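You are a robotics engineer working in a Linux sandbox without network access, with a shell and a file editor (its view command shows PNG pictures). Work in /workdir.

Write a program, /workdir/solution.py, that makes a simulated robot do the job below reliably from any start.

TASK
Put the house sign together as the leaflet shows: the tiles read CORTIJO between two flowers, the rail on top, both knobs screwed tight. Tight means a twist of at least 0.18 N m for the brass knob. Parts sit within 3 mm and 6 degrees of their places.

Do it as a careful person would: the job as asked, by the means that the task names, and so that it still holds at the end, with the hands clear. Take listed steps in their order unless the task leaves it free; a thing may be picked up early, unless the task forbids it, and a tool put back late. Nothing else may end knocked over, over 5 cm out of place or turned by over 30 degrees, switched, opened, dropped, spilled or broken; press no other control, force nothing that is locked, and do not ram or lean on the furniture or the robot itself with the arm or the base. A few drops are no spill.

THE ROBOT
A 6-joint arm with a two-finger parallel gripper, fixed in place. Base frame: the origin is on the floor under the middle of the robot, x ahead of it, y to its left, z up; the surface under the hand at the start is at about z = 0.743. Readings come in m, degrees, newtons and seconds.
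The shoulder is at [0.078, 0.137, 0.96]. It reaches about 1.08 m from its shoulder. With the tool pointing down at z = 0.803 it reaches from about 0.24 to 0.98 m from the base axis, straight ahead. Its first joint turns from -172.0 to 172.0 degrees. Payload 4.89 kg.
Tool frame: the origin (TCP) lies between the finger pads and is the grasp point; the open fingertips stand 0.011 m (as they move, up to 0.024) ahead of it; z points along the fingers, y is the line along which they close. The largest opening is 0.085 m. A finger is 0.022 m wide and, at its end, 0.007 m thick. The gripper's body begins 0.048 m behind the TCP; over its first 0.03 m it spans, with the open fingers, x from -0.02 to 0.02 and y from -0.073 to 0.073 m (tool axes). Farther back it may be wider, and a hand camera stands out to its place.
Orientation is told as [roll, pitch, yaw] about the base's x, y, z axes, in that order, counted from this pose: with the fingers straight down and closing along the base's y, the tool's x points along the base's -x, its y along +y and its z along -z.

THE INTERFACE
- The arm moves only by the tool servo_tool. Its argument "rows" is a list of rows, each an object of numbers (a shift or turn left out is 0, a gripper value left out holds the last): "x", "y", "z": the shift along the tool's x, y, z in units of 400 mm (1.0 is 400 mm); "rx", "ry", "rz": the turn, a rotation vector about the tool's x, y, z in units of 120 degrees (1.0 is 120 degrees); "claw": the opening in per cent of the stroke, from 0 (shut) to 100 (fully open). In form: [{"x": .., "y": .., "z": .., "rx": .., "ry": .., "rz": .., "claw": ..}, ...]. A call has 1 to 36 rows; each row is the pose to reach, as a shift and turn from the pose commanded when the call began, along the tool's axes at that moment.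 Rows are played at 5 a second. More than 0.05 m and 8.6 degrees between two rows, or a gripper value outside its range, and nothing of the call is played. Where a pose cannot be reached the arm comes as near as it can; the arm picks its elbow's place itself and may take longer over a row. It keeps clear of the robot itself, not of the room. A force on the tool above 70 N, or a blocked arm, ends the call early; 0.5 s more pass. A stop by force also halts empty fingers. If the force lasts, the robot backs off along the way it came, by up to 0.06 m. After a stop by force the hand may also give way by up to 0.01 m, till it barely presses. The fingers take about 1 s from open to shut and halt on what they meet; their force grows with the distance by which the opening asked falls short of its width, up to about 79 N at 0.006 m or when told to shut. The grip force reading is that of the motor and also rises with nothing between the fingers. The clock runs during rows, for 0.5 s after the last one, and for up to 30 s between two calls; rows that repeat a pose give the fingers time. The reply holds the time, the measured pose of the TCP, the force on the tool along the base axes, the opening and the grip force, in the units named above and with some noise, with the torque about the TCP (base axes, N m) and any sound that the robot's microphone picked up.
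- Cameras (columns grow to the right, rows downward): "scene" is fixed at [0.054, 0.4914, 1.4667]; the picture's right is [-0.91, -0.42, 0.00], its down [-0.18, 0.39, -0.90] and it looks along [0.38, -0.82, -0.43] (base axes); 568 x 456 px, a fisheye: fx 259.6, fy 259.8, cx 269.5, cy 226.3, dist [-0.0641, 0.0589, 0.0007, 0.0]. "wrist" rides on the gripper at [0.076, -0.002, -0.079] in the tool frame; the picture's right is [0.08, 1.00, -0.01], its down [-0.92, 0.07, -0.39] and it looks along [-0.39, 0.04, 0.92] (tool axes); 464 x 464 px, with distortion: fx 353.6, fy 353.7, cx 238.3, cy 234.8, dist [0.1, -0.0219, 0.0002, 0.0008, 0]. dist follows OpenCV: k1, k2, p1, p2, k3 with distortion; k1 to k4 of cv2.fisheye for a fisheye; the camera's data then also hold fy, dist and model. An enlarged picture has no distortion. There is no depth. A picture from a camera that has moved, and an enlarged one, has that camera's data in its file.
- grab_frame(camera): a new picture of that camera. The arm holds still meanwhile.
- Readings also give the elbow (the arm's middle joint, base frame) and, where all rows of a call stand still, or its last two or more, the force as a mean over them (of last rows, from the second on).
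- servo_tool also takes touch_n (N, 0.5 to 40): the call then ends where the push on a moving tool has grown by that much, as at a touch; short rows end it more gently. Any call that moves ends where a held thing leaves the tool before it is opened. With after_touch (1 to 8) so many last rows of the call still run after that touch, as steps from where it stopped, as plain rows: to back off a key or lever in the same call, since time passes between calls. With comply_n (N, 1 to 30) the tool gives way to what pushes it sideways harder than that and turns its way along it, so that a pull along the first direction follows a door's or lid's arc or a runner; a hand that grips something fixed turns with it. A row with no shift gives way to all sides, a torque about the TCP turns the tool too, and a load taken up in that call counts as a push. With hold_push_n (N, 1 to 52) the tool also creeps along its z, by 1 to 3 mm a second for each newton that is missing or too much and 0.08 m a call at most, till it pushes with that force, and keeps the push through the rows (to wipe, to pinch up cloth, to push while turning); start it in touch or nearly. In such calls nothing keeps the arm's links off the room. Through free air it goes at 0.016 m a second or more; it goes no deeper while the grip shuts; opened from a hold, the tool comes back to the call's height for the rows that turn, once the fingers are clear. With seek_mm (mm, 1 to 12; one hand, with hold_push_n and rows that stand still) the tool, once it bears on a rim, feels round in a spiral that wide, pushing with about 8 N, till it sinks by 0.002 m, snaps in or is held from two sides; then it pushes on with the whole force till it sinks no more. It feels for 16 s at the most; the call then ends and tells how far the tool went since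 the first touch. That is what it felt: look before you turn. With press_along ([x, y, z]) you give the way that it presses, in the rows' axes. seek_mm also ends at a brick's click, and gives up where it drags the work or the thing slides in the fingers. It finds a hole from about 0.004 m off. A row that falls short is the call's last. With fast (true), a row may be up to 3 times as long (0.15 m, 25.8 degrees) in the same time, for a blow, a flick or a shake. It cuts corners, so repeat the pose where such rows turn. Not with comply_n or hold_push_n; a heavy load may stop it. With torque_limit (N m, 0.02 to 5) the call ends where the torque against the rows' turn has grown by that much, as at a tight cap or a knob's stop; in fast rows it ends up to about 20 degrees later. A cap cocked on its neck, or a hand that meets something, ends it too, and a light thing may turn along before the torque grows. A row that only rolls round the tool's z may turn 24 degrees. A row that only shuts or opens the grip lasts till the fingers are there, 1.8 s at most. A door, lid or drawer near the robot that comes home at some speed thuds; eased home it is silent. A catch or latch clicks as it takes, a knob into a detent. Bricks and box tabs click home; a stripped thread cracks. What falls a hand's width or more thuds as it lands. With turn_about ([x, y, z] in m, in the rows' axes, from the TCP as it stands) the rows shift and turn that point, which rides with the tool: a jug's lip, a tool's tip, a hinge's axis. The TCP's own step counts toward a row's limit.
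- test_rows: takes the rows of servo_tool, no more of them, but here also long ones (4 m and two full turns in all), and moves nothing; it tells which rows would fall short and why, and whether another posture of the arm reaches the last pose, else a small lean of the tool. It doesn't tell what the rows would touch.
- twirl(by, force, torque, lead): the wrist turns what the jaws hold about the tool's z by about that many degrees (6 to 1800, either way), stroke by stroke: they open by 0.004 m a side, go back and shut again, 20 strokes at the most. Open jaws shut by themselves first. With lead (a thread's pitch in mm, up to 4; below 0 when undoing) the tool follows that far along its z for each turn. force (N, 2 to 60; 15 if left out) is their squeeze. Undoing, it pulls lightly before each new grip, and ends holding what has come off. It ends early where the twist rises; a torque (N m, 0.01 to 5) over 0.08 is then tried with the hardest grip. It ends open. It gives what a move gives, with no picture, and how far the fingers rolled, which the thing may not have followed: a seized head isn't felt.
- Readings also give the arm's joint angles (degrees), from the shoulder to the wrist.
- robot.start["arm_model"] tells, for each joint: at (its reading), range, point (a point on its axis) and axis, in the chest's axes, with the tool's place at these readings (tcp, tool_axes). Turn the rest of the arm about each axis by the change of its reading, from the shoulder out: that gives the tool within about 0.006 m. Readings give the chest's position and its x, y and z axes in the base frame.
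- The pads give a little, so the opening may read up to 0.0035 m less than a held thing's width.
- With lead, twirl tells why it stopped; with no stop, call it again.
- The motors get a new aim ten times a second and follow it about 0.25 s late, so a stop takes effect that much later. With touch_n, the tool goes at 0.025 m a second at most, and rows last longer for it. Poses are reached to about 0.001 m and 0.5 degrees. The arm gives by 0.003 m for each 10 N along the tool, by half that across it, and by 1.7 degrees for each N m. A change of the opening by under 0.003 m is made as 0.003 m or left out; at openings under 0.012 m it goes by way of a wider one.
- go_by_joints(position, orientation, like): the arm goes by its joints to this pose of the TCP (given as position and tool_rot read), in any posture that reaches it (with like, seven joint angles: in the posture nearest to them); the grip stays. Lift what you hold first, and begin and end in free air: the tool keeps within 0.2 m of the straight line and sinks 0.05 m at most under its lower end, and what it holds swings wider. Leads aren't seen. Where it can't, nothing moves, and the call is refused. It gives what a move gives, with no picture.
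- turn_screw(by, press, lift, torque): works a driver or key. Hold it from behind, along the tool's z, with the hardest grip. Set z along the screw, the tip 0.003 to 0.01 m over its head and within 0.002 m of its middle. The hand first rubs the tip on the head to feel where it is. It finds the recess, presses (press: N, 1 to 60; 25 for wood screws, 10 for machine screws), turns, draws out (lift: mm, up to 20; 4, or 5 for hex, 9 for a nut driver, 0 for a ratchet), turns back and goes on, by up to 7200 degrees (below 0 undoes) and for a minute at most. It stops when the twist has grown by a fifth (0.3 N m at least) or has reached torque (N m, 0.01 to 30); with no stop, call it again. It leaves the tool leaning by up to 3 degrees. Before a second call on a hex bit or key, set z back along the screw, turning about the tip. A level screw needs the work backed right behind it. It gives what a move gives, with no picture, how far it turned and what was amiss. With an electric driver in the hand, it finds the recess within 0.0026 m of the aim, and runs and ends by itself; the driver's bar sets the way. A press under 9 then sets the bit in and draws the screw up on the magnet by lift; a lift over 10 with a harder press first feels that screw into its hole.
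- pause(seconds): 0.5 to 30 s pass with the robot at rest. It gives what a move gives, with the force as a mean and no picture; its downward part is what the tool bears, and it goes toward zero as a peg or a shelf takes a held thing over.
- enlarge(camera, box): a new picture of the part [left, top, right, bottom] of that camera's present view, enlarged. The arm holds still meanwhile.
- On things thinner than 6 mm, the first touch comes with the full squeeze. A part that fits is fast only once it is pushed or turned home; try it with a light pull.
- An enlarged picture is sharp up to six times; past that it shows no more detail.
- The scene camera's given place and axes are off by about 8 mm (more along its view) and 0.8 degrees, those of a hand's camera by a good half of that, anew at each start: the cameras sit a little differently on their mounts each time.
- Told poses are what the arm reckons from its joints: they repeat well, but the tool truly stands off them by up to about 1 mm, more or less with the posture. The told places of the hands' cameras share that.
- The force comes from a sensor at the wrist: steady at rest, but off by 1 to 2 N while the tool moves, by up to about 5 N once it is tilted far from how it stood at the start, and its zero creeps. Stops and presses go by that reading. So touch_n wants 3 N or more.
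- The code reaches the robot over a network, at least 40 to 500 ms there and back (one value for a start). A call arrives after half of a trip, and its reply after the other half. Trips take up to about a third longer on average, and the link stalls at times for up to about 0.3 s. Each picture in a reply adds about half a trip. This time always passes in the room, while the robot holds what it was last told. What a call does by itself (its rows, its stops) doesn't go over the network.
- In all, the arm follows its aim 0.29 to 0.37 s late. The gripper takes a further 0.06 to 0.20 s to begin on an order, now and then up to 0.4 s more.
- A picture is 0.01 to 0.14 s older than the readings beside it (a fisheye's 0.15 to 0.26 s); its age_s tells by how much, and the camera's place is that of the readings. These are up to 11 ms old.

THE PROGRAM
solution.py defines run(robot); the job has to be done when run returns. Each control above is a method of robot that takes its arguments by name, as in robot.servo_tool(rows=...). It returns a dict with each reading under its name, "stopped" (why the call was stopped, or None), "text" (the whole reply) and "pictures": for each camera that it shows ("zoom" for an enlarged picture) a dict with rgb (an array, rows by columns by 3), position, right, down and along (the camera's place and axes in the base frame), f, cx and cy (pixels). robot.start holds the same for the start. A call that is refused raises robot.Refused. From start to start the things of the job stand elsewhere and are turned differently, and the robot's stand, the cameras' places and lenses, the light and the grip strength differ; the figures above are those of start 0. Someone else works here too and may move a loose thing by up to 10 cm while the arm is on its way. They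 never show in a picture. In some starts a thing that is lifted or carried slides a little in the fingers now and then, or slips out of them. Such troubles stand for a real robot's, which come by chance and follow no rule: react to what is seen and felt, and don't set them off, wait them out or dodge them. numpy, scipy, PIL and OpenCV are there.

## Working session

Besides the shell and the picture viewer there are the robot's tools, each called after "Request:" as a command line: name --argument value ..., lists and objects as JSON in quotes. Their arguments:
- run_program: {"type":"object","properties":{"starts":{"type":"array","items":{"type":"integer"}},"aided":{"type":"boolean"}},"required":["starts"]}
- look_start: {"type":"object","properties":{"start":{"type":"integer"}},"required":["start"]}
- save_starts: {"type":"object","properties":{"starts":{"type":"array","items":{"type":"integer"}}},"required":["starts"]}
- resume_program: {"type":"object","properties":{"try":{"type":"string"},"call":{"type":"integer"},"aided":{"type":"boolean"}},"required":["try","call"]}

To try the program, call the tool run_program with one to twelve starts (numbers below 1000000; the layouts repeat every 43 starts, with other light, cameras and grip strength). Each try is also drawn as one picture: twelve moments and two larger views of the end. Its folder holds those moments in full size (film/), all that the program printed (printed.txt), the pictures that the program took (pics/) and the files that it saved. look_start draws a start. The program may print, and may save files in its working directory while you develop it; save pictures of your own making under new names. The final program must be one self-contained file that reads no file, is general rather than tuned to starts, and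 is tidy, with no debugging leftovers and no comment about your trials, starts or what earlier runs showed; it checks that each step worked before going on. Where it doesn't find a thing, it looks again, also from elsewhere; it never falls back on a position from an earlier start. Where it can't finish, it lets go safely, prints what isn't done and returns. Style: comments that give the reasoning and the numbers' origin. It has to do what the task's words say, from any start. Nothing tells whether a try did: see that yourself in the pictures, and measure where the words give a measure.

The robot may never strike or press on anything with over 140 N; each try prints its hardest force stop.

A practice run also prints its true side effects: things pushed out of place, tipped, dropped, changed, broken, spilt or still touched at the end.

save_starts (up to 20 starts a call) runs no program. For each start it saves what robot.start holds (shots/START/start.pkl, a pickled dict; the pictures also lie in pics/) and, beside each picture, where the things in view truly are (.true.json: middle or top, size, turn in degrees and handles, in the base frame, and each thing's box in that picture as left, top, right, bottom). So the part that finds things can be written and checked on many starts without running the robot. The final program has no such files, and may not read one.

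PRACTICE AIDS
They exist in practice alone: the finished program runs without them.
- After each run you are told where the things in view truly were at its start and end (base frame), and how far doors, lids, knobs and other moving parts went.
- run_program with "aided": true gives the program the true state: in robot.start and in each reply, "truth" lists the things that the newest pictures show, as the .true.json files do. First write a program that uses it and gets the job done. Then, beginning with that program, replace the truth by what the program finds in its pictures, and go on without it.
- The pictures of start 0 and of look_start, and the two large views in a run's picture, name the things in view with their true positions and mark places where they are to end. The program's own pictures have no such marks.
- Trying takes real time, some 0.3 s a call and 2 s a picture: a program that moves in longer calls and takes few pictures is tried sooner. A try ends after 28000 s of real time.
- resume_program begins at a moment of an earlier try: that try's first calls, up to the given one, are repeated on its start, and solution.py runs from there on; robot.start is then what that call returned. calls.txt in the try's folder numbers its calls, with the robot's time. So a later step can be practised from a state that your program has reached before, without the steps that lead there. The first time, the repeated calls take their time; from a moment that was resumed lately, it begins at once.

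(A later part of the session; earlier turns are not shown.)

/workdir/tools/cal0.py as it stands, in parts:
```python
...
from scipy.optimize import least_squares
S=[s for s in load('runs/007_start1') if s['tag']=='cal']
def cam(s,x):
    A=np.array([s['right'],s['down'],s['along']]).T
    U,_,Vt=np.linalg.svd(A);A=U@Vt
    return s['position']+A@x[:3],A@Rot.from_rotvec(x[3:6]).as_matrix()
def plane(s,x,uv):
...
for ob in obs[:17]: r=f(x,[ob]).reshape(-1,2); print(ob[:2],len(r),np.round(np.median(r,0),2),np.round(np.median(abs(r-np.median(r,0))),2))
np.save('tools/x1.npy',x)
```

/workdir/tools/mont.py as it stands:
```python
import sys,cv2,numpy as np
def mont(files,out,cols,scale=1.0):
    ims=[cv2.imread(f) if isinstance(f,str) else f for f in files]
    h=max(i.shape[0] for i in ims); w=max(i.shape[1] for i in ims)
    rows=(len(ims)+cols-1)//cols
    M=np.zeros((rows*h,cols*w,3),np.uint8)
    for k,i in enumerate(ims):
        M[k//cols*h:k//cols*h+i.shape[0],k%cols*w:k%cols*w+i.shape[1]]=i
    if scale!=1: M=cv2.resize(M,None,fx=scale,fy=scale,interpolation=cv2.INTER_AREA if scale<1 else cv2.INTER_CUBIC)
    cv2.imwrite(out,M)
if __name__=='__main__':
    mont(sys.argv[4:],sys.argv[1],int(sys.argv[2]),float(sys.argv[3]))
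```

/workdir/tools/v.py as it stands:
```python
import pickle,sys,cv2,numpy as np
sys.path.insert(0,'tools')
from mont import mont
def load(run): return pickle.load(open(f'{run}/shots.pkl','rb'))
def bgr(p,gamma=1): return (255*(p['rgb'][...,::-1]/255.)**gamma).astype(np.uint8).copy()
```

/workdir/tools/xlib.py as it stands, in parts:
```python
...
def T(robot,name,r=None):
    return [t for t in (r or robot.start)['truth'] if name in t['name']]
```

View /workdir/pics/m1.png

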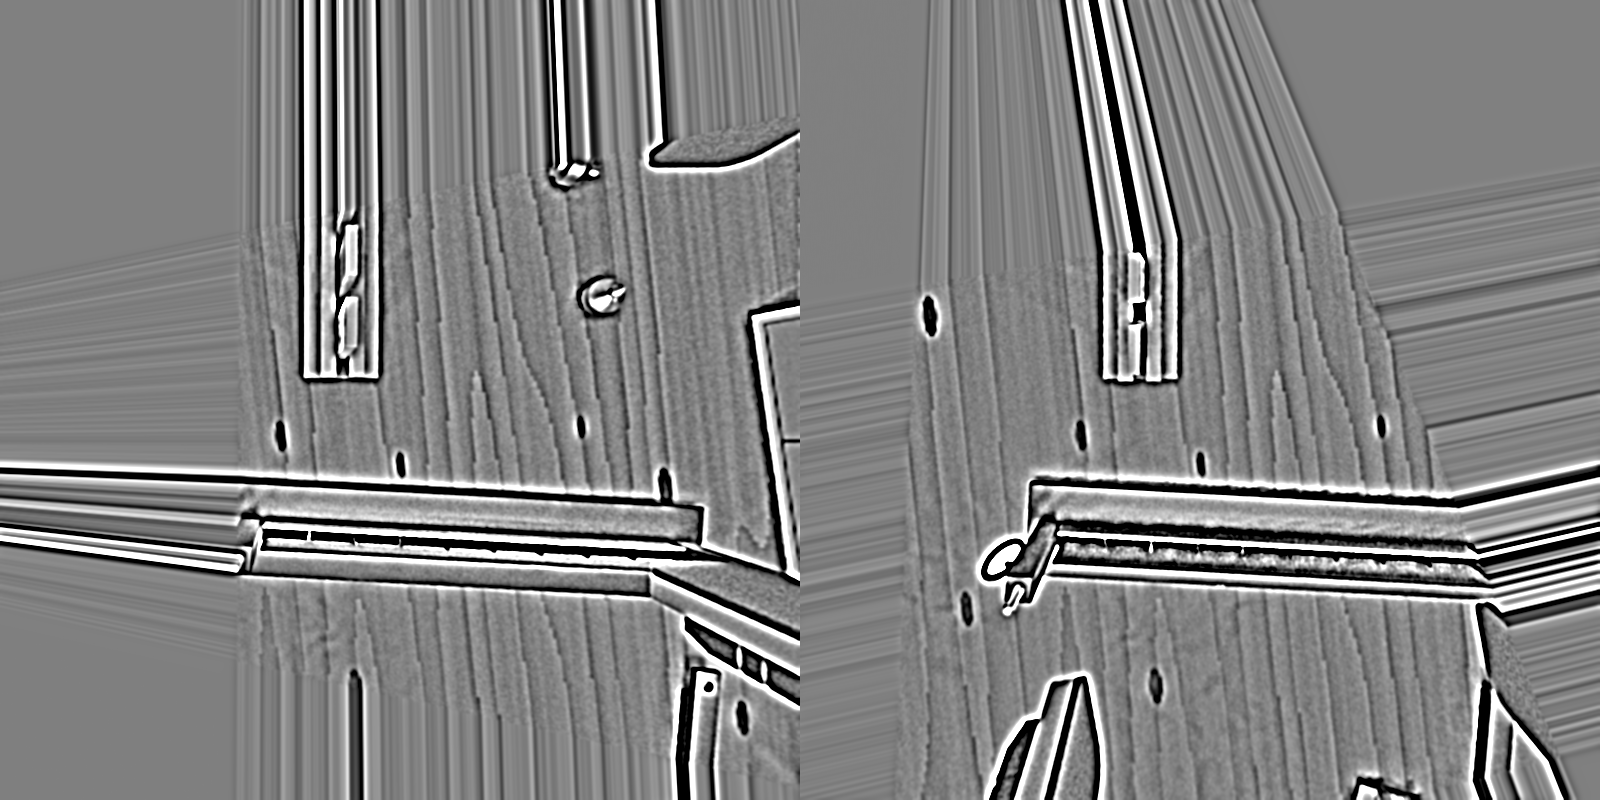

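```bash
cd /workdir; cat > tools/tri0.py <<'E'
import sys; sys.path.insert(0,'tools')
from v import *
from scipy.spatial.transform import Rotation as Rot
np.set_printoptions(suppress=True,precision=2,linewidth=150)
S=load('runs/007_start1'); x=np.load('tools/x1.npy')
def ray(i,u,v):
    s=S[i];A=np.array([s['right'],s['down'],s['along']]).T
    C=s['position']+A@x[:3];A=A@Rot.from_rotvec(x[3:6]).as_matrix()
    d=A@[(u%464-s['cx'])/s['f'],(v%464-s['cy'])/s['f'],1];return C,d/np.linalg.norm(d)
def tri(*uv):
    M=np.zeros((3,3));b=np.zeros(3);rs=[]
    for u,v in uv:
        C,d=ray(10+int(v//464)*4+int(u//464),u,v);Q=np.eye(3)-np.outer(d,d);M+=Q;b+=Q@C;rs.append((Q,C))
    P=np.linalg.solve(M,b);return P,max(np.linalg.norm(Q@(P-C)) for Q,C in rs)*1000
Rz=Rot.from_euler('z',3.3,degrees=True).as_matrix()
def rep(n,*uv):
    P,e=tri(*uv);print(n,Rz.T@(P-[.669,.2612,.7335])*1000,'%.2f'%e)
rep('stud',(1226,331),(303,688),(1147,613),(150,1162),(617,1267))
rep('post in front',(246,344),(1183,264),(257,652),(1108,660),(189,1197))
rep('post out front',(316,342),(1252,262),(328,652),(1107,586),(116,1198))
rep('post out back',(1250,322),(328,724),(1180,585),(114,1126),(580,1199),(1047,1277))
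rep('plate front',(346,35),(1260,55),(325,567),(1005,583),(99,1292))
rep('plate back',(326,821),(1261,579),(91,1038),(547,991),(1004,971))
rep('front lip end',(835,233),(1767,186),(843,620),(195,1190))
rep('back wall end',(840,432),(1774,367),(853,758),(1123,1146),(658,1141))
rep('divider tip',(511,287),(1444,279),(517,694))
rep('divider0 tip',(836,281),(1764,272),(840,690))
rep('front lip knee',(833,147),(1764,139))
rep('ring out',(412,690),(1138,493),(20,1166))
E
python3 tools/tri0.py
```

```text
stud [-170.47    0.31   94.2 ] 0.74
post in front [-162.25   -7.74   76.9 ] 0.80
post out front [-178.32   -7.58   76.57] 0.49
post out back [-178.44    8.21   76.17] 0.64
plate front [-187.75  -35.5     8.08] 0.50
plate back [-187.5    36.39    8.43] 0.59
front lip end [-159.52   -6.58   24.19] 0.41
back wall end [-159.6     7.26   39.83] 0.87
divider tip [-125.19    1.43   25.6 ] 1.45
divider0 tip [-159.32    1.52   25.37] 1.26
front lip knee [-159.53   -7.81   14.12] 0.24
ring out [-201.63    0.37   57.76] 0.43
```

```bash
cd /workdir; mkdir -p src dev; cat > src/00_head.py <<'E'
"""Puts the house sign together: nine tiles, the top rail, two brass knobs."""
import cv2
import numpy as np
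from scipy import ndimage
from scipy.optimize import least_squares, linear_sum_assignment
from scipy.spatial.transform import Rotation

MM = 0.001
X, Y, Z = np.eye(3)
DOWN = np.diag([-1.0, 1.0, -1.0])  # the tool's axes at roll = pitch = yaw = 0


class Trouble(Exception):
    """A step did not work; the text says what was seen or felt."""


# ---------------------------------------------------------------- geometry

def norm(v):
    return np.linalg.norm(v, axis=-1)


def unit(v):
    return v / (norm(v)[..., None] + 1e-12)


def wrap(degrees):
    return (degrees + 180.0) % 360.0 - 180.0


def heading(v):
    return np.degrees(np.arctan2(v[1], v[0]))


def towards(degrees):
    return np.array([np.cos(np.radians(degrees)), np.sin(np.radians(degrees)), 0.0])


def turn(vector):
    """The rotation matrix of a rotation vector in degrees."""
    return cv2.Rodrigues(np.radians(np.asarray(vector, float)))[0]


def turn_of(matrix):
    return Rotation.from_matrix(matrix).as_rotvec(degrees=True)


def swing(a, b):
    """The shortest rotation vector that takes direction a to direction b."""
    axis = np.cross(a, b)
    return unit(axis) * np.degrees(np.arctan2(norm(axis), a @ b))


class Pose:
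    """A place p and axes R (as columns)."""

    def __init__(self, p=(0, 0, 0), R=np.eye(3)):
        self.p, self.R = np.array(p, float), np.array(R, float)

    def __mul__(self, other):
        return Pose(self.p + self.R @ other.p, self.R @ other.R)

    def inverse(self):
        return Pose(-self.R.T @ self.p, self.R.T)

    def out(self, points):
        """From this pose's own coordinates to those that it is given in."""
        return np.asarray(points, float) @ self.R.T + self.p

    def into(self, points):
        return (np.asarray(points, float) - self.p) @ self.R

    def shifted(self, by):
        return Pose(self.p + by, self.R)

    def at_height(self, z):
        return self.shifted((z - self.p[2]) * Z)

    def turned(self, vector, about=None):
        about = self.p if about is None else about
        return Pose(about + turn(vector) @ (self.p - about), turn(vector) @ self.R)

    def angle_to(self, other):
        return norm(turn_of(self.R.T @ other.R))

    @property
    def yaw(self):
        return heading(self.R[:, 0])


def upright(p, yaw):
    return Pose(p, turn(yaw * Z))


def pointing(yaw, pitch=0.0):
    """Tool axes with the fingers down, then raised by pitch towards the heading yaw."""
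    return turn(yaw * Z) @ turn(-pitch * Y) @ DOWN

E
cat > src/10_arm.py <<'E'

# ---------------------------------------------------------------- the arm

STROKE = 85 * MM
ROWS_PER_CALL = 36
ROW_SHIFT, ROW_TURN = 0.4, 120.0  # the units of servo_tool
FREE_STEP, FREE_TURN = 0.045, 8.0  # per row, just inside the limits of 0.05 m and 8.6 degrees


def tip_reach(opening):
    """How far the fingertips stand ahead of the TCP: on an arc from 24 mm shut to 11 mm open."""
    return (24.3 - 13.3 * (opening / STROKE) ** 2.4) * MM


class Arm:
    """Moves in the base frame. Every move is reckoned from the measured pose, so errors don't add up."""

    def __init__(self, robot):
        self.robot = robot
        self.note(robot.start)
        model = robot.start["arm_model"]
        point, axis = np.array(model["point"]), np.array(model["axis"])
        self.base = np.array(robot.start["chest position"]) + point[0]
        self.side = (point[5] - point[0]) @ axis[1]  # the wrist's offset from the arm's plane
        self.stretch = sum(norm(np.cross(point[b] - point[a], axis[1])) for a, b in ((1, 3), (3, 4)))
        self.knuckle = norm(point[6] - point[5])
        self.hand = norm(np.array(model["tcp"]) - point[6])
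        self.roll_limit = model["range"][6][1]

    def note(self, reply):
        self.reply = reply
        axes = Rotation.from_euler("xyz", reply["tool_rot"], degrees=True).as_matrix() @ DOWN
        self.pose = Pose(reply["position"], axes)
        self.opening = reply["gripper_width"]
        self.force = np.array(reply.get("mean force", reply["contact_force"]))
        self.roll = reply["joint angles"][6]
        return reply

    def radius(self, p):
        return norm((p - self.base)[..., :2])

    def bearing(self, p):
        return heading(p - self.base)

    def around(self, radius, bearing, z):
        return np.append((self.base + radius * towards(bearing))[:2], z)

    def wrist(self, pose):
        return pose.out(-self.hand * Z)

    def posture(self, pose):
        """For a tool pose: the stretch that the arm has to spare, and its first and last joint."""
        wrist = self.wrist(pose) - self.base
        first = heading(wrist) - np.degrees(np.arcsin(min(1.0, self.side / norm(wrist[:2]))))
        across = towards(first + 90)
        link = unit(np.cross(pose.R[:, 2], across))
        spare = self.stretch - norm(wrist - self.knuckle * link - self.side * across)
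        return spare, first, heading([-link @ pose.R[:, 0], link @ pose.R[:, 1]])

    def reaches(self, *poses, spare=3 * MM):
        """A few millimetres and degrees are kept in hand for corrections."""
        postures = [self.posture(pose) for pose in poses]
        return all(left > spare and abs(last) < self.roll_limit - 4 for left, _, last in postures)

    def between(self, a, b, step, degrees):
        """Poses from a to b. The hand spins the way round that its last joint allows."""
        leans, yaws = [], []
        for pose in (a, b):
            _, first, last = self.posture(pose)
            leans.append(swing(-Z, pose.R[:, 2]))
            yaw = heading(-turn(-leans[-1]) @ pose.R[:, 0])
            yaws.append(first - last + wrap(yaw - first + last))
        angle = np.hypot(yaws[1] - yaws[0], norm(leans[1] - leans[0]))
        count = int(np.ceil(max(norm(b.p - a.p) / step, angle / degrees, 1)))
        while True:
            path = [Pose(a.p + t * (b.p - a.p),
                         turn(leans[0] + t * (leans[1] - leans[0])) @ pointing(yaws[0] + t * (yaws[1] - yaws[0])))
                    for t in np.arange(1, count + 1) / count]
            if max(p.angle_to(q) for p, q in zip([a] + path, path)) < FREE_TURN + 0.3:
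                return path
            count += 1

    def play(self, path, opening=None, **options):
        """Sends poses as rows. Tells whether all of them ran."""
        while path:
            rows = []
            for pose in path[:ROWS_PER_CALL]:
                change = self.pose.inverse() * pose
                values = [*(change.p / ROW_SHIFT), *(turn_of(change.R) / ROW_TURN)]
                rows.append(dict(zip(("x", "y", "z", "rx", "ry", "rz"), map(float, values))))
            if opening is not None:
                rows[0]["claw"] = float(100 * opening / STROKE)
            if self.note(self.robot.servo_tool(rows=rows, **options))["stopped"]:
                return False
            path = path[ROWS_PER_CALL:]
            if path:
                path = self.between(self.pose, path[0], FREE_STEP + 0.003, FREE_TURN) + path[1:]
        return True

    def move(self, *stations, step=FREE_STEP, degrees=FREE_TURN, opening=None, rest=0, **options):
        """Straight lines through the stations. It dwells at the corners, which the lag would cut."""
        path, last = [], self.pose
        for station in stations:
            path += path[-1:] + self.between(last, station, step, degrees)
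            last = station
        return self.play(path + path[-1:] * rest, opening, **options)

    def grip(self, opening):
        self.play([self.pose], opening)
        return self.opening

    def feel(self):
        """The steady force on the tool."""
        self.note(self.robot.pause(seconds=0.5))
        return self.force

E
cat > src/20_view.py <<'E'

# ---------------------------------------------------------------- pictures

def blur(image, sigma):
    return cv2.GaussianBlur(image, (0, 0), sigma)


def sample(image, pixels):
    """The image's values at an array of (column, row) places."""
    flat = np.asarray(pixels, np.float32).reshape(-1, 2)
    padded = np.concatenate([flat, np.zeros((1000 - len(flat) % 1000, 2), np.float32)]).reshape(-1, 1000, 2)
    values = cv2.remap(image, padded, None, cv2.INTER_LINEAR, borderMode=cv2.BORDER_REPLICATE)
    return values.reshape((-1,) + image.shape[2:])[:len(flat)].reshape(pixels.shape[:-1] + image.shape[2:])


def behind(eye, points, boxes):
    """Which points are hidden from the eye by boxes, each a pair of its low and high corner."""
    way = points - eye
    way = np.where(abs(way) < 1e-9, 1e-9, way)
    hidden = np.zeros(points.shape[:-1], bool)
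    for low, high in boxes:
        a, b = (low - eye) / way, (high - eye) / way
        enter, leave = np.minimum(a, b).max(-1), np.maximum(a, b).min(-1)
        hidden |= (enter < leave) & (enter < 1) & (leave > 0)
    return hidden


def corners(box):
    return np.array([[box[i][0], box[j][1], box[k][2]] for i in (0, 1) for j in (0, 1) for k in (0, 1)])


def finger_boxes(opening):
    """In tool axes: each pad, and the links behind it, which spread out towards the gripper's body."""
    half, tip = opening / 2, tip_reach(opening)
    right = np.array([[[-11.5 * MM, half, tip - 38 * MM], [11.5 * MM, half + 8 * MM, tip + 0.5 * MM]],
                      [[-14 * MM, half + 4 * MM, tip - 60 * MM], [14 * MM, half + 16 * MM, tip - 12 * MM]],
                      [[-20 * MM, half + 3 * MM, tip - 62 * MM], [20 * MM, half + 34 * MM, tip - 36 * MM]]])
    return np.concatenate([right, np.sort(right * [1, -1, 1], axis=1)])


class Grid:
    """A level raster: columns run along x, rows along y."""

    def __init__(self, centre, half, cell):
        self.cell, self.count = cell, int(2 * half / cell) + 1
        self.origin = np.asarray(centre[:2], float) - cell * (self.count // 2)

    def place(self, column, row, z):
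        column, row, z = np.broadcast_arrays(column, row, z)
        return np.stack([self.origin[0] + column * self.cell, self.origin[1] + row * self.cell, z], -1)

    def places(self, z):
        return self.place(*np.meshgrid(np.arange(self.count), np.arange(self.count)), z)

    def cells(self, points):
        return (np.asarray(points)[..., :2] - self.origin) / self.cell


class View:
    """An undistorted picture of the wrist camera. lens.mount corrects the camera's told pose."""

    def __init__(self, picture, lens, tool, opening):
        self.rgb = picture["rgb"].astype(np.float32)
        self.size = self.rgb.shape[1::-1]
        self.f, self.centre = picture["f"], np.array([picture["cx"], picture["cy"]])
        self.told = told_pose(picture)
        self.lens, self.tool = lens, tool
        self.clear = np.ones(self.rgb.shape[:2], np.uint8)  # 0 where the fingers are in the way
        for box in finger_boxes(opening):
            self.cover(tool.out(corners(box + np.array([[-lens.doubt], [lens.doubt]]))))

    @property
    def pose(self):
        return self.told * self.lens.mount

    def cover(self, points):
        outline = cv2.convexHull(np.clip(self.project(points), -2e4, 2e4).astype(np.int32))
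        cv2.fillConvexPoly(self.clear, outline, 0)

    def project(self, points):
        local = self.pose.into(points)
        return self.f * local[..., :2] / np.maximum(local[..., 2:], 0.01) + self.centre

    def rays(self, pixels):
        flat = (np.asarray(pixels, float) - self.centre) / self.f
        return np.concatenate([flat, np.ones_like(flat[..., :1])], -1) @ self.pose.R.T

    def on_level(self, pixels, z):
        rays, eye = self.rays(pixels), self.pose.p
        return eye + rays * (z - eye[2]) / rays[..., 2:]

    def shows(self, pixels, margin=3):
        inside = ((pixels > margin) & (pixels < np.array(self.size) - 1 - margin)).all(-1)
        return inside & (sample(self.clear, pixels) > 0)

    def flatten(self, image, grid, z):
        """The image as it would lie on the grid at height z, and where it is valid."""
        pose = self.pose
        lens = np.array([[self.f, 0, self.centre[0]], [0, self.f, self.centre[1]], [0, 0, 1]])
        warp = lens @ pose.R.T @ np.column_stack([grid.cell * X, grid.cell * Y, grid.place(0, 0, z) - pose.p])
        shape = (grid.count, grid.count)
        flat = cv2.warpPerspective(image, warp, shape, flags=cv2.INTER_LINEAR | cv2.WARP_INVERSE_MAP,
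                                   borderMode=cv2.BORDER_REPLICATE)
        clear = cv2.erode(self.clear, np.ones((5, 5)), borderValue=0)
        valid = cv2.warpPerspective(clear, warp, shape, flags=cv2.INTER_NEAREST | cv2.WARP_INVERSE_MAP)
        index = np.arange(grid.count)
        return flat, (valid > 0) & (warp[2, 0] * index + warp[2, 1] * index[:, None] + warp[2, 2] > 0)


def told_pose(picture):
    axes = np.column_stack([picture["right"], picture["down"], picture["along"]])
    return Pose(picture["position"], Rotation.from_matrix(axes).as_matrix())


class Lens:
    """The wrist camera."""

    def __init__(self, arm):
        self.arm = arm
        picture = arm.robot.grab_frame(camera="wrist")["pictures"]["wrist"]
        self.f, self.centre = picture["f"], np.array([picture["cx"], picture["cy"]])
        self.size = np.array(picture["rgb"].shape[1::-1])
        self.bracket = arm.pose.inverse() * told_pose(picture)
        self.mount = Pose()
        self.doubt = 7 * MM  # how far off the fingers may appear; the told place is about 5 mm out

    def at(self, tool):
        return tool * self.bracket * self.mount

    def pixels(self, tool, points):
        local = self.at(tool).into(points)
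        return self.f * local[..., :2] / np.maximum(local[..., 2:], 0.01) + self.centre

    def look(self, points=None, margin=8 * MM):
        """A picture enlarged to the points with a margin round them, or the whole view."""
        low, high = np.zeros(2), self.size
        if points is not None:
            points = np.reshape(points, (-1, 3))
            pixels = np.clip(self.pixels(self.arm.pose, points), 0, self.size)
            distance = norm(points.mean(0) - self.at(self.arm.pose).p)
            half = np.ptp(pixels, axis=0).max() / 2 + self.f * margin / distance
            half = np.clip(half, self.size.min() / 12, self.size.min() / 2)  # sharp up to six times
            middle = np.clip((pixels.min(0) + pixels.max(0)) / 2, half, self.size - half)
            low, high = middle - half, middle + half
        reply = self.arm.robot.enlarge(camera="wrist", box=[int(round(v)) for v in (*low, *high)])
        return View(reply["pictures"]["zoom"], self, self.arm.pose, self.arm.opening)

    def aimed(self, point, axes, distance, row=-0.15):
        """The tool pose with these axes that has the point a little above the picture's middle."""
        return Pose(point - axes @ self.at(Pose()).out(distance * unit(np.array([0, row, 1.0]))), axes)

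E
cat > dev/hooks.py <<'E'

# ---- development hooks
import pickle, time, traceback
SHOTS=[]; TAG=['']
_look=Lens.look
def look(self,*a,**k):
    rob=self.arm.robot; box={}
    class P:
        def enlarge(s,**kk): box['r']=rob.enlarge(**kk); return box['r']
    self.arm.robot=P()
    try: v=_look(self,*a,**k)
    finally: self.arm.robot=rob
    st=[f.name for f in traceback.extract_stack()[:-1]]
    SHOTS.append(dict(pic=box['r']['pictures']['zoom'],truth=box['r'].get('truth'),tool=(v.tool.p,v.tool.R),opening=self.arm.opening,mount=(self.mount.p,self.mount.R),tag=TAG[0],stack=st[-5:]))
    v.index=len(SHOTS)-1
    return v
Lens.look=look
def save(**extra): pickle.dump(dict(shots=SHOTS,**extra),open('shots.pkl','wb'))
def T(r,name): return [t for t in r['truth'] if name in t['name']]
def show(a,tag=''):
    r=a.reply
    print(tag,r['clock'],r['position'],r['tool_rot'],'F',r.get('mean force',r['contact_force']),'T',r['torque'],'w',r['gripper_width'],r['grip_force'],{k:v for k,v in r.items() if k not in ('mean force','clock','position','tool_rot','contact_force','torque','gripper_width','grip_force','stopped','text','joint angles','elbow','chest position','chest axes','truth','pictures','arm_model') and not k.startswith('joints allow')} or '')
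np.set_printoptions(suppress=True,precision=4,linewidth=170)
E
cat > dev/collect.py <<'E'
def run(robot):
    a=Arm(robot); L=Lens(a)
    try: collect(robot,a,L)
    finally: save()
def collect(robot,a,L):
    f=T(robot.start,'frame')[0]; c=np.array(f['centre']); z0=f['foot_top_z'][0]
    b=a.bearing(a.pose.p); TAG[0]='pan'
    w=a.around(0.42,b,1.38)
    for y in (0,50,-50):
        R=pointing(b+y,24); a.move(Pose(w+a.hand*R[:,2],R),rest=1); L.look()
    az=a.bearing(c); TAG[0]='survey'
    for r,d,z,y,p in SURVEY:
        P=Pose(a.around(r,az+d,z0+z),pointing(az+d+y,p))
        ok=a.move(P,rest=1); L.look()
        if not ok or norm(a.pose.p-P.p)>0.004: show(a,'bad')
    print('posture',a.posture(a.pose),a.reply['joint angles'])
    allt={}
    for s in SHOTS:
        for t in s['truth']: allt[t['name']+str(np.round(t['centre'],2))]=t
    for t in allt.values():
        P=np.array(t['centre']); b=a.bearing(P)
        if 'knob' in t['name']:
            TAG[0]='knob'
            for y,p in ((-60,0),(20,10)):
                a.move(L.aimed(P,pointing(b+y,p),0.28),rest=1); L.look(P,0.035)
        if 'leaflet' in t['name']:
            TAG[0]='leaflet'; print(t)
            a.move(L.aimed(P,pointing(b,35),0.5),rest=1); L.look(P,0.2)
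        if 'holder' in t['name']:
            TAG[0]='holder'; P=P+0.03*Z
            n=t['yaw']+90
            if abs(wrap(n-b))>90: n+=180
            for y in (n,n+180):
                for p,dy in [(p,dy) for p in (20,15,10,5,0,-5,-10,-15,-20) for dy in (0,15,-15)]:
                    Q=L.aimed(P,pointing(y+dy,p),0.27,row=0.0 if p>5 else 0.12)
                    if a.reaches(Q): break
                a.move(Q,rest=1); L.look([P+towards(t['yaw'])*t['size'][0]/2*k for k in (-1,1)],0.01)
                if norm(a.pose.p-Q.p)>0.004: show(a,'bad')
SURVEY=[(0.5,-20,.36,0,10),(0.5,0,.36,0,10),(0.5,22,.36,0,10),(0.72,18,.36,0,10),(0.72,0,.36,0,10),(0.72,-16,.36,0,10),
 (0.82,-6,.33,-85,5),(0.62,-6,.33,-85,5),(0.75,10,.25,-90,0),(0.62,6,.33,85,10),(0.84,8,.33,80,15),(0.82,20,.33,150,0),(0.82,2,.33,155,0),(0.82,-14,.33,155,0)]
E
cat src/00_head.py src/10_arm.py src/20_view.py dev/hooks.py dev/collect.py > solution.py
```

```text
(no output)
```

Request:
run_program --starts '[0,2,4,6,10,16]' --aided true

```text
start 0: the program ran to its end; ended at 81 s after 53 calls; force stops 0; side effects: none; picture: runs/008_start0/film.png
truly, at the start (base frame, m): iron sign frame middle [0.695, 0.316, 0.791], turned 26.0 degrees; flower tile middle [0.683, 0.171, 0.781], turned -71.0 degrees; letter c tile middle [0.722, 0.548, 0.781], turned -96.0 degrees; letter o tile middle [0.73, 0.037, 0.781], turned -70.0 degrees; letter r tile middle [0.727, 0.594, 0.781], turned -97.0 degrees; letter t tile middle [0.718, 0.501, 0.781], turned -96.0 degrees; letter i tile middle [0.713, 0.454, 0.781], turned 83.0 degrees; letter j tile middle [0.714, 0.082, 0.781], turned 109.0 degrees; letter o tile middle [0.699, 0.127, 0.781], turned 110.0 degrees; flower tile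 middle [0.732, 0.641, 0.781], turned -99.0 degrees; top rail middle [0.845, 0.659, 0.75], turned -109.0 degrees; brass knob middle [0.888, 0.087, 0.761], turned -105.0 degrees; brass knob middle [0.929, -0.025, 0.761], turned -81.0 degrees; short tile holder middle [0.706, 0.104, 0.752], turned -71.0 degrees; pantry light switch middle [0.422, -0.27, 1.184], turned to 10.0 degrees (shut -10.0, open 10.0)
truly, at the end (base frame, m): iron sign frame middle [0.695, 0.316, 0.791], turned 26.0 degrees; flower tile middle [0.683, 0.171, 0.781], turned -71.0 degrees; letter c tile middle [0.722, 0.548, 0.781], turned -96.0 degrees; letter o tile middle [0.73, 0.037, 0.781], turned -70.0 degrees; letter r tile middle [0.727, 0.594, 0.781], turned -97.0 degrees; letter t tile middle [0.718, 0.501, 0.781], turned -96.0 degrees; letter i tile middle [0.713, 0.454, 0.781], turned 83.0 degrees; letter j tile middle [0.714, 0.082, 0.781], turned 109.0 degrees; letter o tile middle [0.699, 0.127, 0.781], turned 110.0 degrees; flower tile middle [0.732, 0.641, 0.781], turned -99.0 degrees; top rail middle [0.845, 0.659, 0.75], turned -109.0 degrees; brass knob middle [0.888, 0.087, 0.761], turned -105.0 degrees; sign leaflet middle [1.083, 0.264, 0.879], turned -86.0 degrees
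truly, parts that move: pantry light switch turns from -10 (shut) to 10 (open) degrees: 10 at the start, 10 to 10 on the way, 10 at the end
posture (np.float64(0.1030863675504361), np.float64(3.1010361676365754), np.float64(-164.39925240735843)) [3.1, 49.6, 0.0, 28.6, 78.6, 90.2, -164.4]
bad 76.8 [0.7613, 0.5304, 0.9323] [5.3, -8.6, 117.5] F [-0.1, 0.6, 0.5] T [-0.11, -0.03, 0.02] w 0.0853 0.2 {'out of reach, approached as far as the arm can': 'row 17 (row 17: joint 3 at its end (1 is at the shoulder); short by 0.005 m and 4.0 degrees)'}
{'name': 'sign leaflet', 'centre': [1.083, 0.264, 0.879], 'size': [0.432, 0.198, 0.273], 'yaw': -86.0, 'tilt': 0, 'foot_top_z': [0.743, 1.016]}

start 2: the program ran to its end; ended at 92 s after 53 calls; force stops 0; side effects: none; picture: runs/008_start2/film.png
truly, at the start (base frame, m): iron sign frame middle [0.839, 0.32, 0.79], turned -98.0 degrees; flower tile middle [0.627, -0.031, 0.78], turned 111.0 degrees; letter c tile middle [0.625, 0.343, 0.781], turned 64.0 degrees; letter o tile middle [0.585, 0.26, 0.781], turned -116.0 degrees; letter r tile middle [0.647, 0.39, 0.781], turned 64.0 degrees; letter t tile middle [0.565, 0.218, 0.781], turned -116.0 degrees; letter i tile middle [0.66, -0.115, 0.78], turned 111.0 degrees; letter j tile middle [0.611, 0.011, 0.78], turned 111.0 degrees; letter o tile middle [0.605, 0.301, 0.781], turned 64.0 degrees; flower tile middle [0.644, -0.073, 0.78], turned -72.0 degrees; top rail middle [0.73, 0.443, 0.75], turned -89.0 degrees; brass knob middle [0.781, -0.024, 0.76], turned -90.0 degrees; brass knob middle [0.884, -0.032, 0.756], turned -139.0 degrees; short tile holder middle [0.636, -0.052, 0.751], turned -69.0 degrees
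truly, at the end (base frame, m): iron sign frame middle [0.839, 0.32, 0.79], turned -98.0 degrees; letter c tile middle [0.625, 0.343, 0.781], turned 64.0 degrees; letter o tile middle [0.585, 0.26, 0.781], turned -116.0 degrees; letter r tile middle [0.647, 0.39, 0.781], turned 64.0 degrees; letter t tile middle [0.565, 0.218, 0.781], turned -116.0 degrees; letter j tile middle [0.611, 0.011, 0.78], turned 111.0 degrees; letter o tile middle [0.605, 0.301, 0.781], turned 64.0 degrees; top rail middle [0.73, 0.443, 0.75], turned -89.0 degrees; brass knob middle [0.781, -0.024, 0.76], turned -90.0 degrees; brass knob middle [0.884, -0.032, 0.756], turned -139.0 degrees; sign leaflet middle [1.04, 0.196, 0.879], turned -84.0 degrees
truly, parts that move: pantry light switch turns from -10 (shut) to 10 (open) degrees: 10 at the start, 10 to 10 on the way, 10 at the end; kitchen light switch turns from -10 (shut) to 10 (open) degrees: 10 at the start, 10 to 10 on the way, 10 at the end
posture (np.float64(0.10293182036784432), np.float64(-1.1349448048502389), np.float64(-164.2349319212894)) [-1.1, 49.8, 0.0, 28.2, 77.9, 89.9, -164.2]
{'name': 'sign leaflet', 'centre': [1.04, 0.196, 0.879], 'size': [0.429, 0.197, 0.271], 'yaw': -84.0, 'tilt': 0, 'foot_top_z': [0.743, 1.014]}

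start 4: the program ran to its end; ended at 104 s after 53 calls; force stops 0; side effects: none; picture: runs/008_start4/film.png
truly, at the start (base frame, m): iron sign frame middle [0.755, 0.326, 0.781], turned 160.0 degrees; flower tile middle [0.728, 0.109, 0.774], turned 96.0 degrees; letter c tile middle [0.643, 0.557, 0.773], turned -97.0 degrees; letter o tile middle [0.656, 0.489, 0.773], turned -101.0 degrees; letter r tile middle [0.737, 0.021, 0.774], turned 96.0 degrees; letter t tile middle [0.662, 0.529, 0.773], turned 82.0 degrees; letter i tile middle [0.7, 0.145, 0.774], turned -84.0 degrees; letter j tile middle [0.678, 0.65, 0.773], turned -100.0 degrees; letter o tile middle [0.733, 0.065, 0.774], turned -83.0 degrees; flower tile middle [0.673, 0.61, 0.773], turned 82.0 degrees; top rail middle [0.844, 0.584, 0.746], turned -126.0 degrees; brass knob middle [0.88, 0.172, 0.755], turned -91.0 degrees; brass knob middle [0.968, 0.064, 0.755], turned -97.0 degrees; short tile holder middle [0.731, 0.087, 0.748], turned -84.0 degrees
truly, at the end (base frame, m): iron sign frame middle [0.755, 0.326, 0.781], turned 160.0 degrees; flower tile middle [0.728, 0.109, 0.774], turned 96.0 degrees; letter c tile middle [0.643, 0.557, 0.773], turned -97.0 degrees; letter o tile middle [0.656, 0.489, 0.773], turned -101.0 degrees; letter r tile middle [0.737, 0.021, 0.774], turned 96.0 degrees; letter t tile middle [0.662, 0.529, 0.773], turned 82.0 degrees; letter i tile middle [0.7, 0.145, 0.774], turned -84.0 degrees; letter j tile middle [0.678, 0.65, 0.773], turned -100.0 degrees; letter o tile middle [0.733, 0.065, 0.774], turned -83.0 degrees; flower tile middle [0.673, 0.61, 0.773], turned 82.0 degrees; top rail middle [0.844, 0.584, 0.746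], turned -126.0 degrees; brass knob middle [0.88, 0.172, 0.755], turned -91.0 degrees; brass knob middle [0.968, 0.064, 0.755], turned -97.0 degrees; sign leaflet middle [1.097, 0.343, 0.869], turned -88.0 degrees; short tile holder middle [0.731, 0.087, 0.748], turned -84.0 degrees
posture (np.float64(0.10450772192281144), np.float64(1.7417322020671424), np.float64(-164.4583604396277)) [1.8, 49.4, 0.0, 29.5, 79.1, 90.0, -164.5]
bad 97.9 [0.7173, 0.569, 0.9174] [6.9, -8.1, 130.2] F [0.0, -0.2, -0.1] T [0.01, 0.01, 0.02] w 0.0851 0.0 {'out of reach, approached as far as the arm can': 'row 19 (row 19: joint 3 at its end (1 is at the shoulder); short by 0.005 m and 4.0 degrees)'}
{'name': 'sign leaflet', 'centre': [1.097, 0.343, 0.869], 'size': [0.41, 0.188, 0.259], 'yaw': -88.0, 'tilt': 0, 'foot_top_z': [0.74, 0.999]}

start 6: the program ran to its end; ended at 94 s after 55 calls; force stops 0; side effects: none; picture: runs/008_start6/film.png
truly, at the start (base frame, m): iron sign frame middle [0.475, 0.682, 0.782], turned 128.0 degrees; flower tile middle [0.584, 0.296, 0.772], turned 122.0 degrees; letter c tile middle [0.205, 0.67, 0.772], turned 135.0 degrees; letter o tile middle [0.305, 0.559, 0.772], turned -48.0 degrees; letter r tile middle [0.336, 0.525, 0.772], turned 135.0 degrees; letter t tile middle [0.215, 0.625, 0.772], turned -48.0 degrees; letter i tile middle [0.626, 0.258, 0.772], turned 116.0 degrees; letter j tile middle [0.549, 0.371, 0.772], turned 117.0 degrees; letter o tile middle [0.588, 0.337, 0.772], turned 117.0 degrees; flower tile middle [0.274, 0.593, 0.772], turned -48.0 degrees; top rail middle [0.322, 0.67, 0.742], turned -32.0 degrees; brass knob middle [0.749, 0.401, 0.752], turned -37.0 degrees; long tile holder middle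 [0.274, 0.593, 0.743], turned -48.0 degrees
truly, at the end (base frame, m): cruet leaflet middle [0.081, 1.118, 0.872], turned -130.0 degrees
truly, parts that move: kitchen light switch turns from -10 (shut) to 10 (open) degrees: 10 at the start, 10 to 10 on the way, 10 at the end
bad 10.1 [0.049, 0.4449, 1.239] [1.9, -15.5, 102.2] F [-0.1, 0.5, 0.0] T [-0.07, -0.03, 0.01] w 0.0851 0.0 {'out of reach, approached as far as the arm can': "row 1 (row 1: the arm would meet the robot's body; short by 0.008 m and 1.0 degrees)"}
bad 11.3 [0.0487, 0.445, 1.239] [1.8, -15.4, 102.2] F [0.0, 0.4, 0.0] T [-0.07, 0.0, 0.02] w 0.0851 0.0 {'out of reach, approached as far as the arm can': "row 1 (row 1: the arm would meet the robot's body; short by 0.044 m and 6.0 degrees)"}
posture (np.float64(0.10531167020161869), np.float64(35.282956785578904), np.float64(-164.21761423952591)) [35.3, 49.7, 0.0, 29.8, 79.0, 89.9, -164.2]
{'name': 'sign leaflet', 'centre': [0.699, 0.727, 0.872], 'size': [0.433, 0.199, 0.274], 'yaw': -42.0, 'tilt': 0, 'foot_top_z': [0.735, 1.009]}
{'name': 'cruet leaflet', 'centre': [0.081, 1.118, 0.872], 'size': [0.433, 0.199, 0.274], 'yaw': -130.0, 'tilt': 0, 'foot_top_z': [0.735, 1.009]}

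start 10: the program ran to its end; ended at 83 s after 53 calls; force stops 0; side effects: none; picture: runs/008_start10/film.png
truly, at the start (base frame, m): iron sign frame middle [0.722, 0.226, 0.773], turned 20.0 degrees; flower tile middle [0.666, -0.046, 0.765], turned 60.0 degrees; letter c tile middle [0.826, 0.425, 0.765], turned 109.0 degrees; letter o tile middle [0.789, 0.482, 0.765], turned 104.0 degrees; letter r tile middle [0.706, 0.025, 0.765], turned -119.0 degrees; letter t tile middle [0.686, -0.01, 0.765], turned -117.0 degrees; letter i tile middle [0.838, 0.385, 0.765], turned 105.0 degrees; letter j tile middle [0.791, 0.544, 0.765], turned 105.0 degrees; letter o tile middle [0.815, 0.464, 0.765], turned 106.0 degrees; flower tile middle [0.727, 0.061, 0.765], turned -119.0 degrees; top rail middle [0.94, 0.494, 0.737], turned -94.0 degrees; brass knob middle [0.893, 0.027, 0.746], turned -102.0 degrees; brass knob middle [0.788, -0.062, 0.746], turned -115.0 degrees
truly, at the end (base frame, m): iron sign frame middle [0.722, 0.226, 0.773], turned 20.0 degrees; flower tile middle [0.666, -0.046, 0.765], turned 60.0 degrees; letter c tile middle [0.826, 0.425, 0.765], turned 109.0 degrees; letter o tile middle [0.789, 0.482, 0.765], turned 104.0 degrees; letter r tile middle [0.706, 0.025, 0.765], turned -119.0 degrees; letter t tile middle [0.686, -0.01, 0.765], turned -117.0 degrees; letter i tile middle [0.838, 0.385, 0.765], turned 105.0 degrees; letter j tile middle [0.791, 0.544, 0.765], turned 105.0 degrees; letter o tile middle [0.815, 0.464, 0.765], turned 106.0 degrees; flower tile middle [0.727, 0.061, 0.765], turned -119.0 degrees; top rail middle [0.94, 0.494, 0.737], turned -94.0 degrees; brass knob middle [0.893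, 0.027, 0.746], turned -102.0 degrees; brass knob middle [0.788, -0.062, 0.746], turned -115.0 degrees; sign leaflet middle [1.069, 0.293, 0.856], turned -92.0 degrees; short tile holder middle [0.696, 0.007, 0.738], turned -120.0 degrees
posture (np.float64(0.10672624609235859), np.float64(-4.585642569602506), np.float64(-163.9856558530891)) [-4.6, 49.3, 0.0, 30.9, 80.1, 90.0, -164.0]
bad 78.3 [0.8539, 0.4725, 0.9077] [-3.2, 2.9, 149.5] F [-0.6, -0.3, 0.0] T [0.03, -0.08, 0.0] w 0.0852 0.0 {'out of reach, approached as far as the arm can': 'row 18 (row 18: joint 3 at its end (1 is at the shoulder); short by 0.011 m and 8.0 degrees)'}
{'name': 'sign leaflet', 'centre': [1.069, 0.293, 0.856], 'size': [0.396, 0.182, 0.25], 'yaw': -92.0, 'tilt': 0, 'foot_top_z': [0.731, 0.981]}

start 16: the program ran to its end; ended at 84 s after 53 calls; force stops 0; side effects: none; picture: runs/008_start16/film.png
truly, at the start (base frame, m): iron sign frame middle [0.875, 0.461, 0.779], turned 86.0 degrees; flower tile middle [0.616, 0.159, 0.77], turned 108.0 degrees; letter c tile middle [0.639, 0.607, 0.771], turned 76.0 degrees; letter o tile middle [0.63, 0.116, 0.77], turned 106.0 degrees; letter r tile middle [0.643, 0.073, 0.77], turned 108.0 degrees; letter t tile middle [0.656, 0.567, 0.771], turned 82.0 degrees; letter i tile middle [0.649, 0.665, 0.771], turned 73.0 degrees; letter j tile middle [0.643, 0.472, 0.771], turned -97.0 degrees; letter o tile middle [0.65, 0.524, 0.771], turned 82.0 degrees; flower tile middle [0.602, 0.202, 0.77], turned -74.0 degrees; top rail middle [0.728, 0.607, 0.741], turned -94.0 degrees; brass knob middle [0.784, 0.172, 0.751], turned -104.0 degrees; brass knob middle [0.717, 0.017, 0.747], turned -157.0 degrees; short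 tile holder middle [0.623, 0.138, 0.742], turned -72.0 degrees
truly, at the end (base frame, m): iron sign frame middle [0.875, 0.461, 0.779], turned 86.0 degrees; flower tile middle [0.616, 0.159, 0.77], turned 108.0 degrees; letter c tile middle [0.639, 0.607, 0.771], turned 76.0 degrees; letter o tile middle [0.63, 0.116, 0.77], turned 106.0 degrees; letter r tile middle [0.643, 0.073, 0.77], turned 108.0 degrees; letter t tile middle [0.656, 0.567, 0.771], turned 82.0 degrees; letter i tile middle [0.649, 0.665, 0.771], turned 73.0 degrees; letter j tile middle [0.643, 0.472, 0.771], turned -97.0 degrees; letter o tile middle [0.65, 0.524, 0.771], turned 82.0 degrees; flower tile middle [0.602, 0.202, 0.77], turned -74.0 degrees; top rail middle [0.728, 0.607, 0.741], turned -94.0 degrees; brass knob middle [0.784, 0.172, 0.751], turned -104.0 degrees; brass knob middle [0.717, 0.017, 0.747], turned -157.0 degrees; sign leaflet middle [1.054, 0.333, 0.865], turned -88.0 degrees
posture (np.float64(0.10623381830764356), np.float64(6.1548811472915315), np.float64(-164.24502470356782)) [6.2, 49.3, 0.0, 30.5, 79.8, 90.2, -164.2]
bad 79.0 [0.7107, 0.5489, 0.9258] [4.5, -15.0, 152.9] F [0.8, -0.9, -0.3] T [0.12, 0.11, -0.02] w 0.0853 0.0 {'out of reach, approached as far as the arm can': 'row 22 (row 22: joint 3 at its end (1 is at the shoulder); short by 0.005 m and 4.0 degrees)'}
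{'name': 'sign leaflet', 'centre': [1.054, 0.333, 0.865], 'size': [0.411, 0.188, 0.26], 'yaw': -88.0, 'tilt': 0, 'foot_top_z': [0.735, 0.994]}
```

```bash
cd /workdir; cat > tools/off.py <<'E'
"""offline harness: loads src/*.py into this namespace and rebuilds Views from shots.pkl"""
import glob,pickle,sys,os,json,time
sys.path.insert(0,'/workdir/tools')
from mont import mont
for _f in sorted(glob.glob('/workdir/src/*.py')): exec(compile(open(_f).read(),_f,'exec'))
np.set_printoptions(suppress=True,precision=2,linewidth=170)
class FakeRobot:
    def __init__(s,n): s.start=pickle.load(open(f'/workdir/shots/{n}/start.pkl','rb'))
    def grab_frame(s,camera): return s.start
def load(run,mounted=False):
    n=int(run.rstrip('/').split('start')[1].split('_')[0])
    a=Arm(FakeRobot(n if os.path.exists(f'/workdir/shots/{n}') else 0)); L=Lens(a)
    D=pickle.load(open(run+'/shots.pkl','rb')); V=[]
    if mounted: L.mount=Pose(*D['shots'][-1]['mount']); L.doubt=1*MM
    for i,s in enumerate(D['shots']):
        v=View(s['pic'],L,Pose(*s['tool']),s['opening']); v.tag=s['tag']; v.truth=s['truth']; v.stack=s['stack']; v.index=i; v.opening=s['opening']; V.append(v)
    L.bracket=V[0].tool.inverse()*V[0].told; L.D=D
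    return a,L,V
def truths(V):
    d={}
    for v in V:
        for t in v.truth or []: d[t['name']+str(np.round(t['centre'],2))]=t
    return list(d.values())
def bgr(v,gamma=1,mask=False):
    im=(255*(np.clip(v.rgb if hasattr(v,'rgb') else v,0,255)[...,::-1]/255.)**gamma).astype(np.uint8).copy()
    if mask: cv2.drawContours(im,cv2.findContours(v.clear,cv2.RETR_LIST,cv2.CHAIN_APPROX_NONE)[0],-1,(255,255,0),1)
    return im
def gray(a,lo,hi): return np.clip((a-lo)/(hi-lo)*255,0,255).astype(np.uint8)[...,None].repeat(3,2)
def label(im,t): cv2.putText(im,str(t),(3,14),0,0.5,(255,255,255),3); cv2.putText(im,str(t),(3,14),0,0.5,(0,0,0),1); return im
E
python3 - <<'E'
import sys; sys.path.insert(0,'tools')
from off import *
a,L,V=load('runs/008_start0')
print(a.side,a.stretch,a.knuckle,a.hand,a.base)
for p,r in (([0.7613, 0.5304, 0.9323],[5.3, -8.6, 117.5]),([0.8539, 0.4725, 0.9077],[-3.2, 2.9, 149.5]),([0.7107, 0.5489, 0.9258],[4.5, -15.0, 152.9])):
    print(a.posture(Pose(p,Rotation.from_euler('xyz',r,degrees=True).as_matrix()@DOWN)))
a,L,V=load('runs/008_start10')
mont([label(bgr(v,mask=True),v.tag) for v in V if v.tag!='leaflet'],'pics/m1.png',6,0.62)
ims=[]
for n in (0,2,4,6,10,16):
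    a,L,V=load(f'runs/008_start{n}'); ims.append([bgr(v)[::-1,::-1] for v in V if v.tag=='leaflet'][0])
mont(ims,'pics/m2.png',3)
E
```

```text
0.13403062 0.8170660789803585 0.14141393142120054 0.14200007042251778 [0.06 0.   0.96]
(np.float64(0.06841495446912882), np.float64(26.944439512560194), np.float64(-91.35964511560192))
(np.float64(0.050445824990899224), np.float64(22.477700378885302), np.float64(-127.11777515372385))
(np.float64(0.07743647327644787), np.float64(29.422765026821885), np.float64(-125.12851316056124))
```

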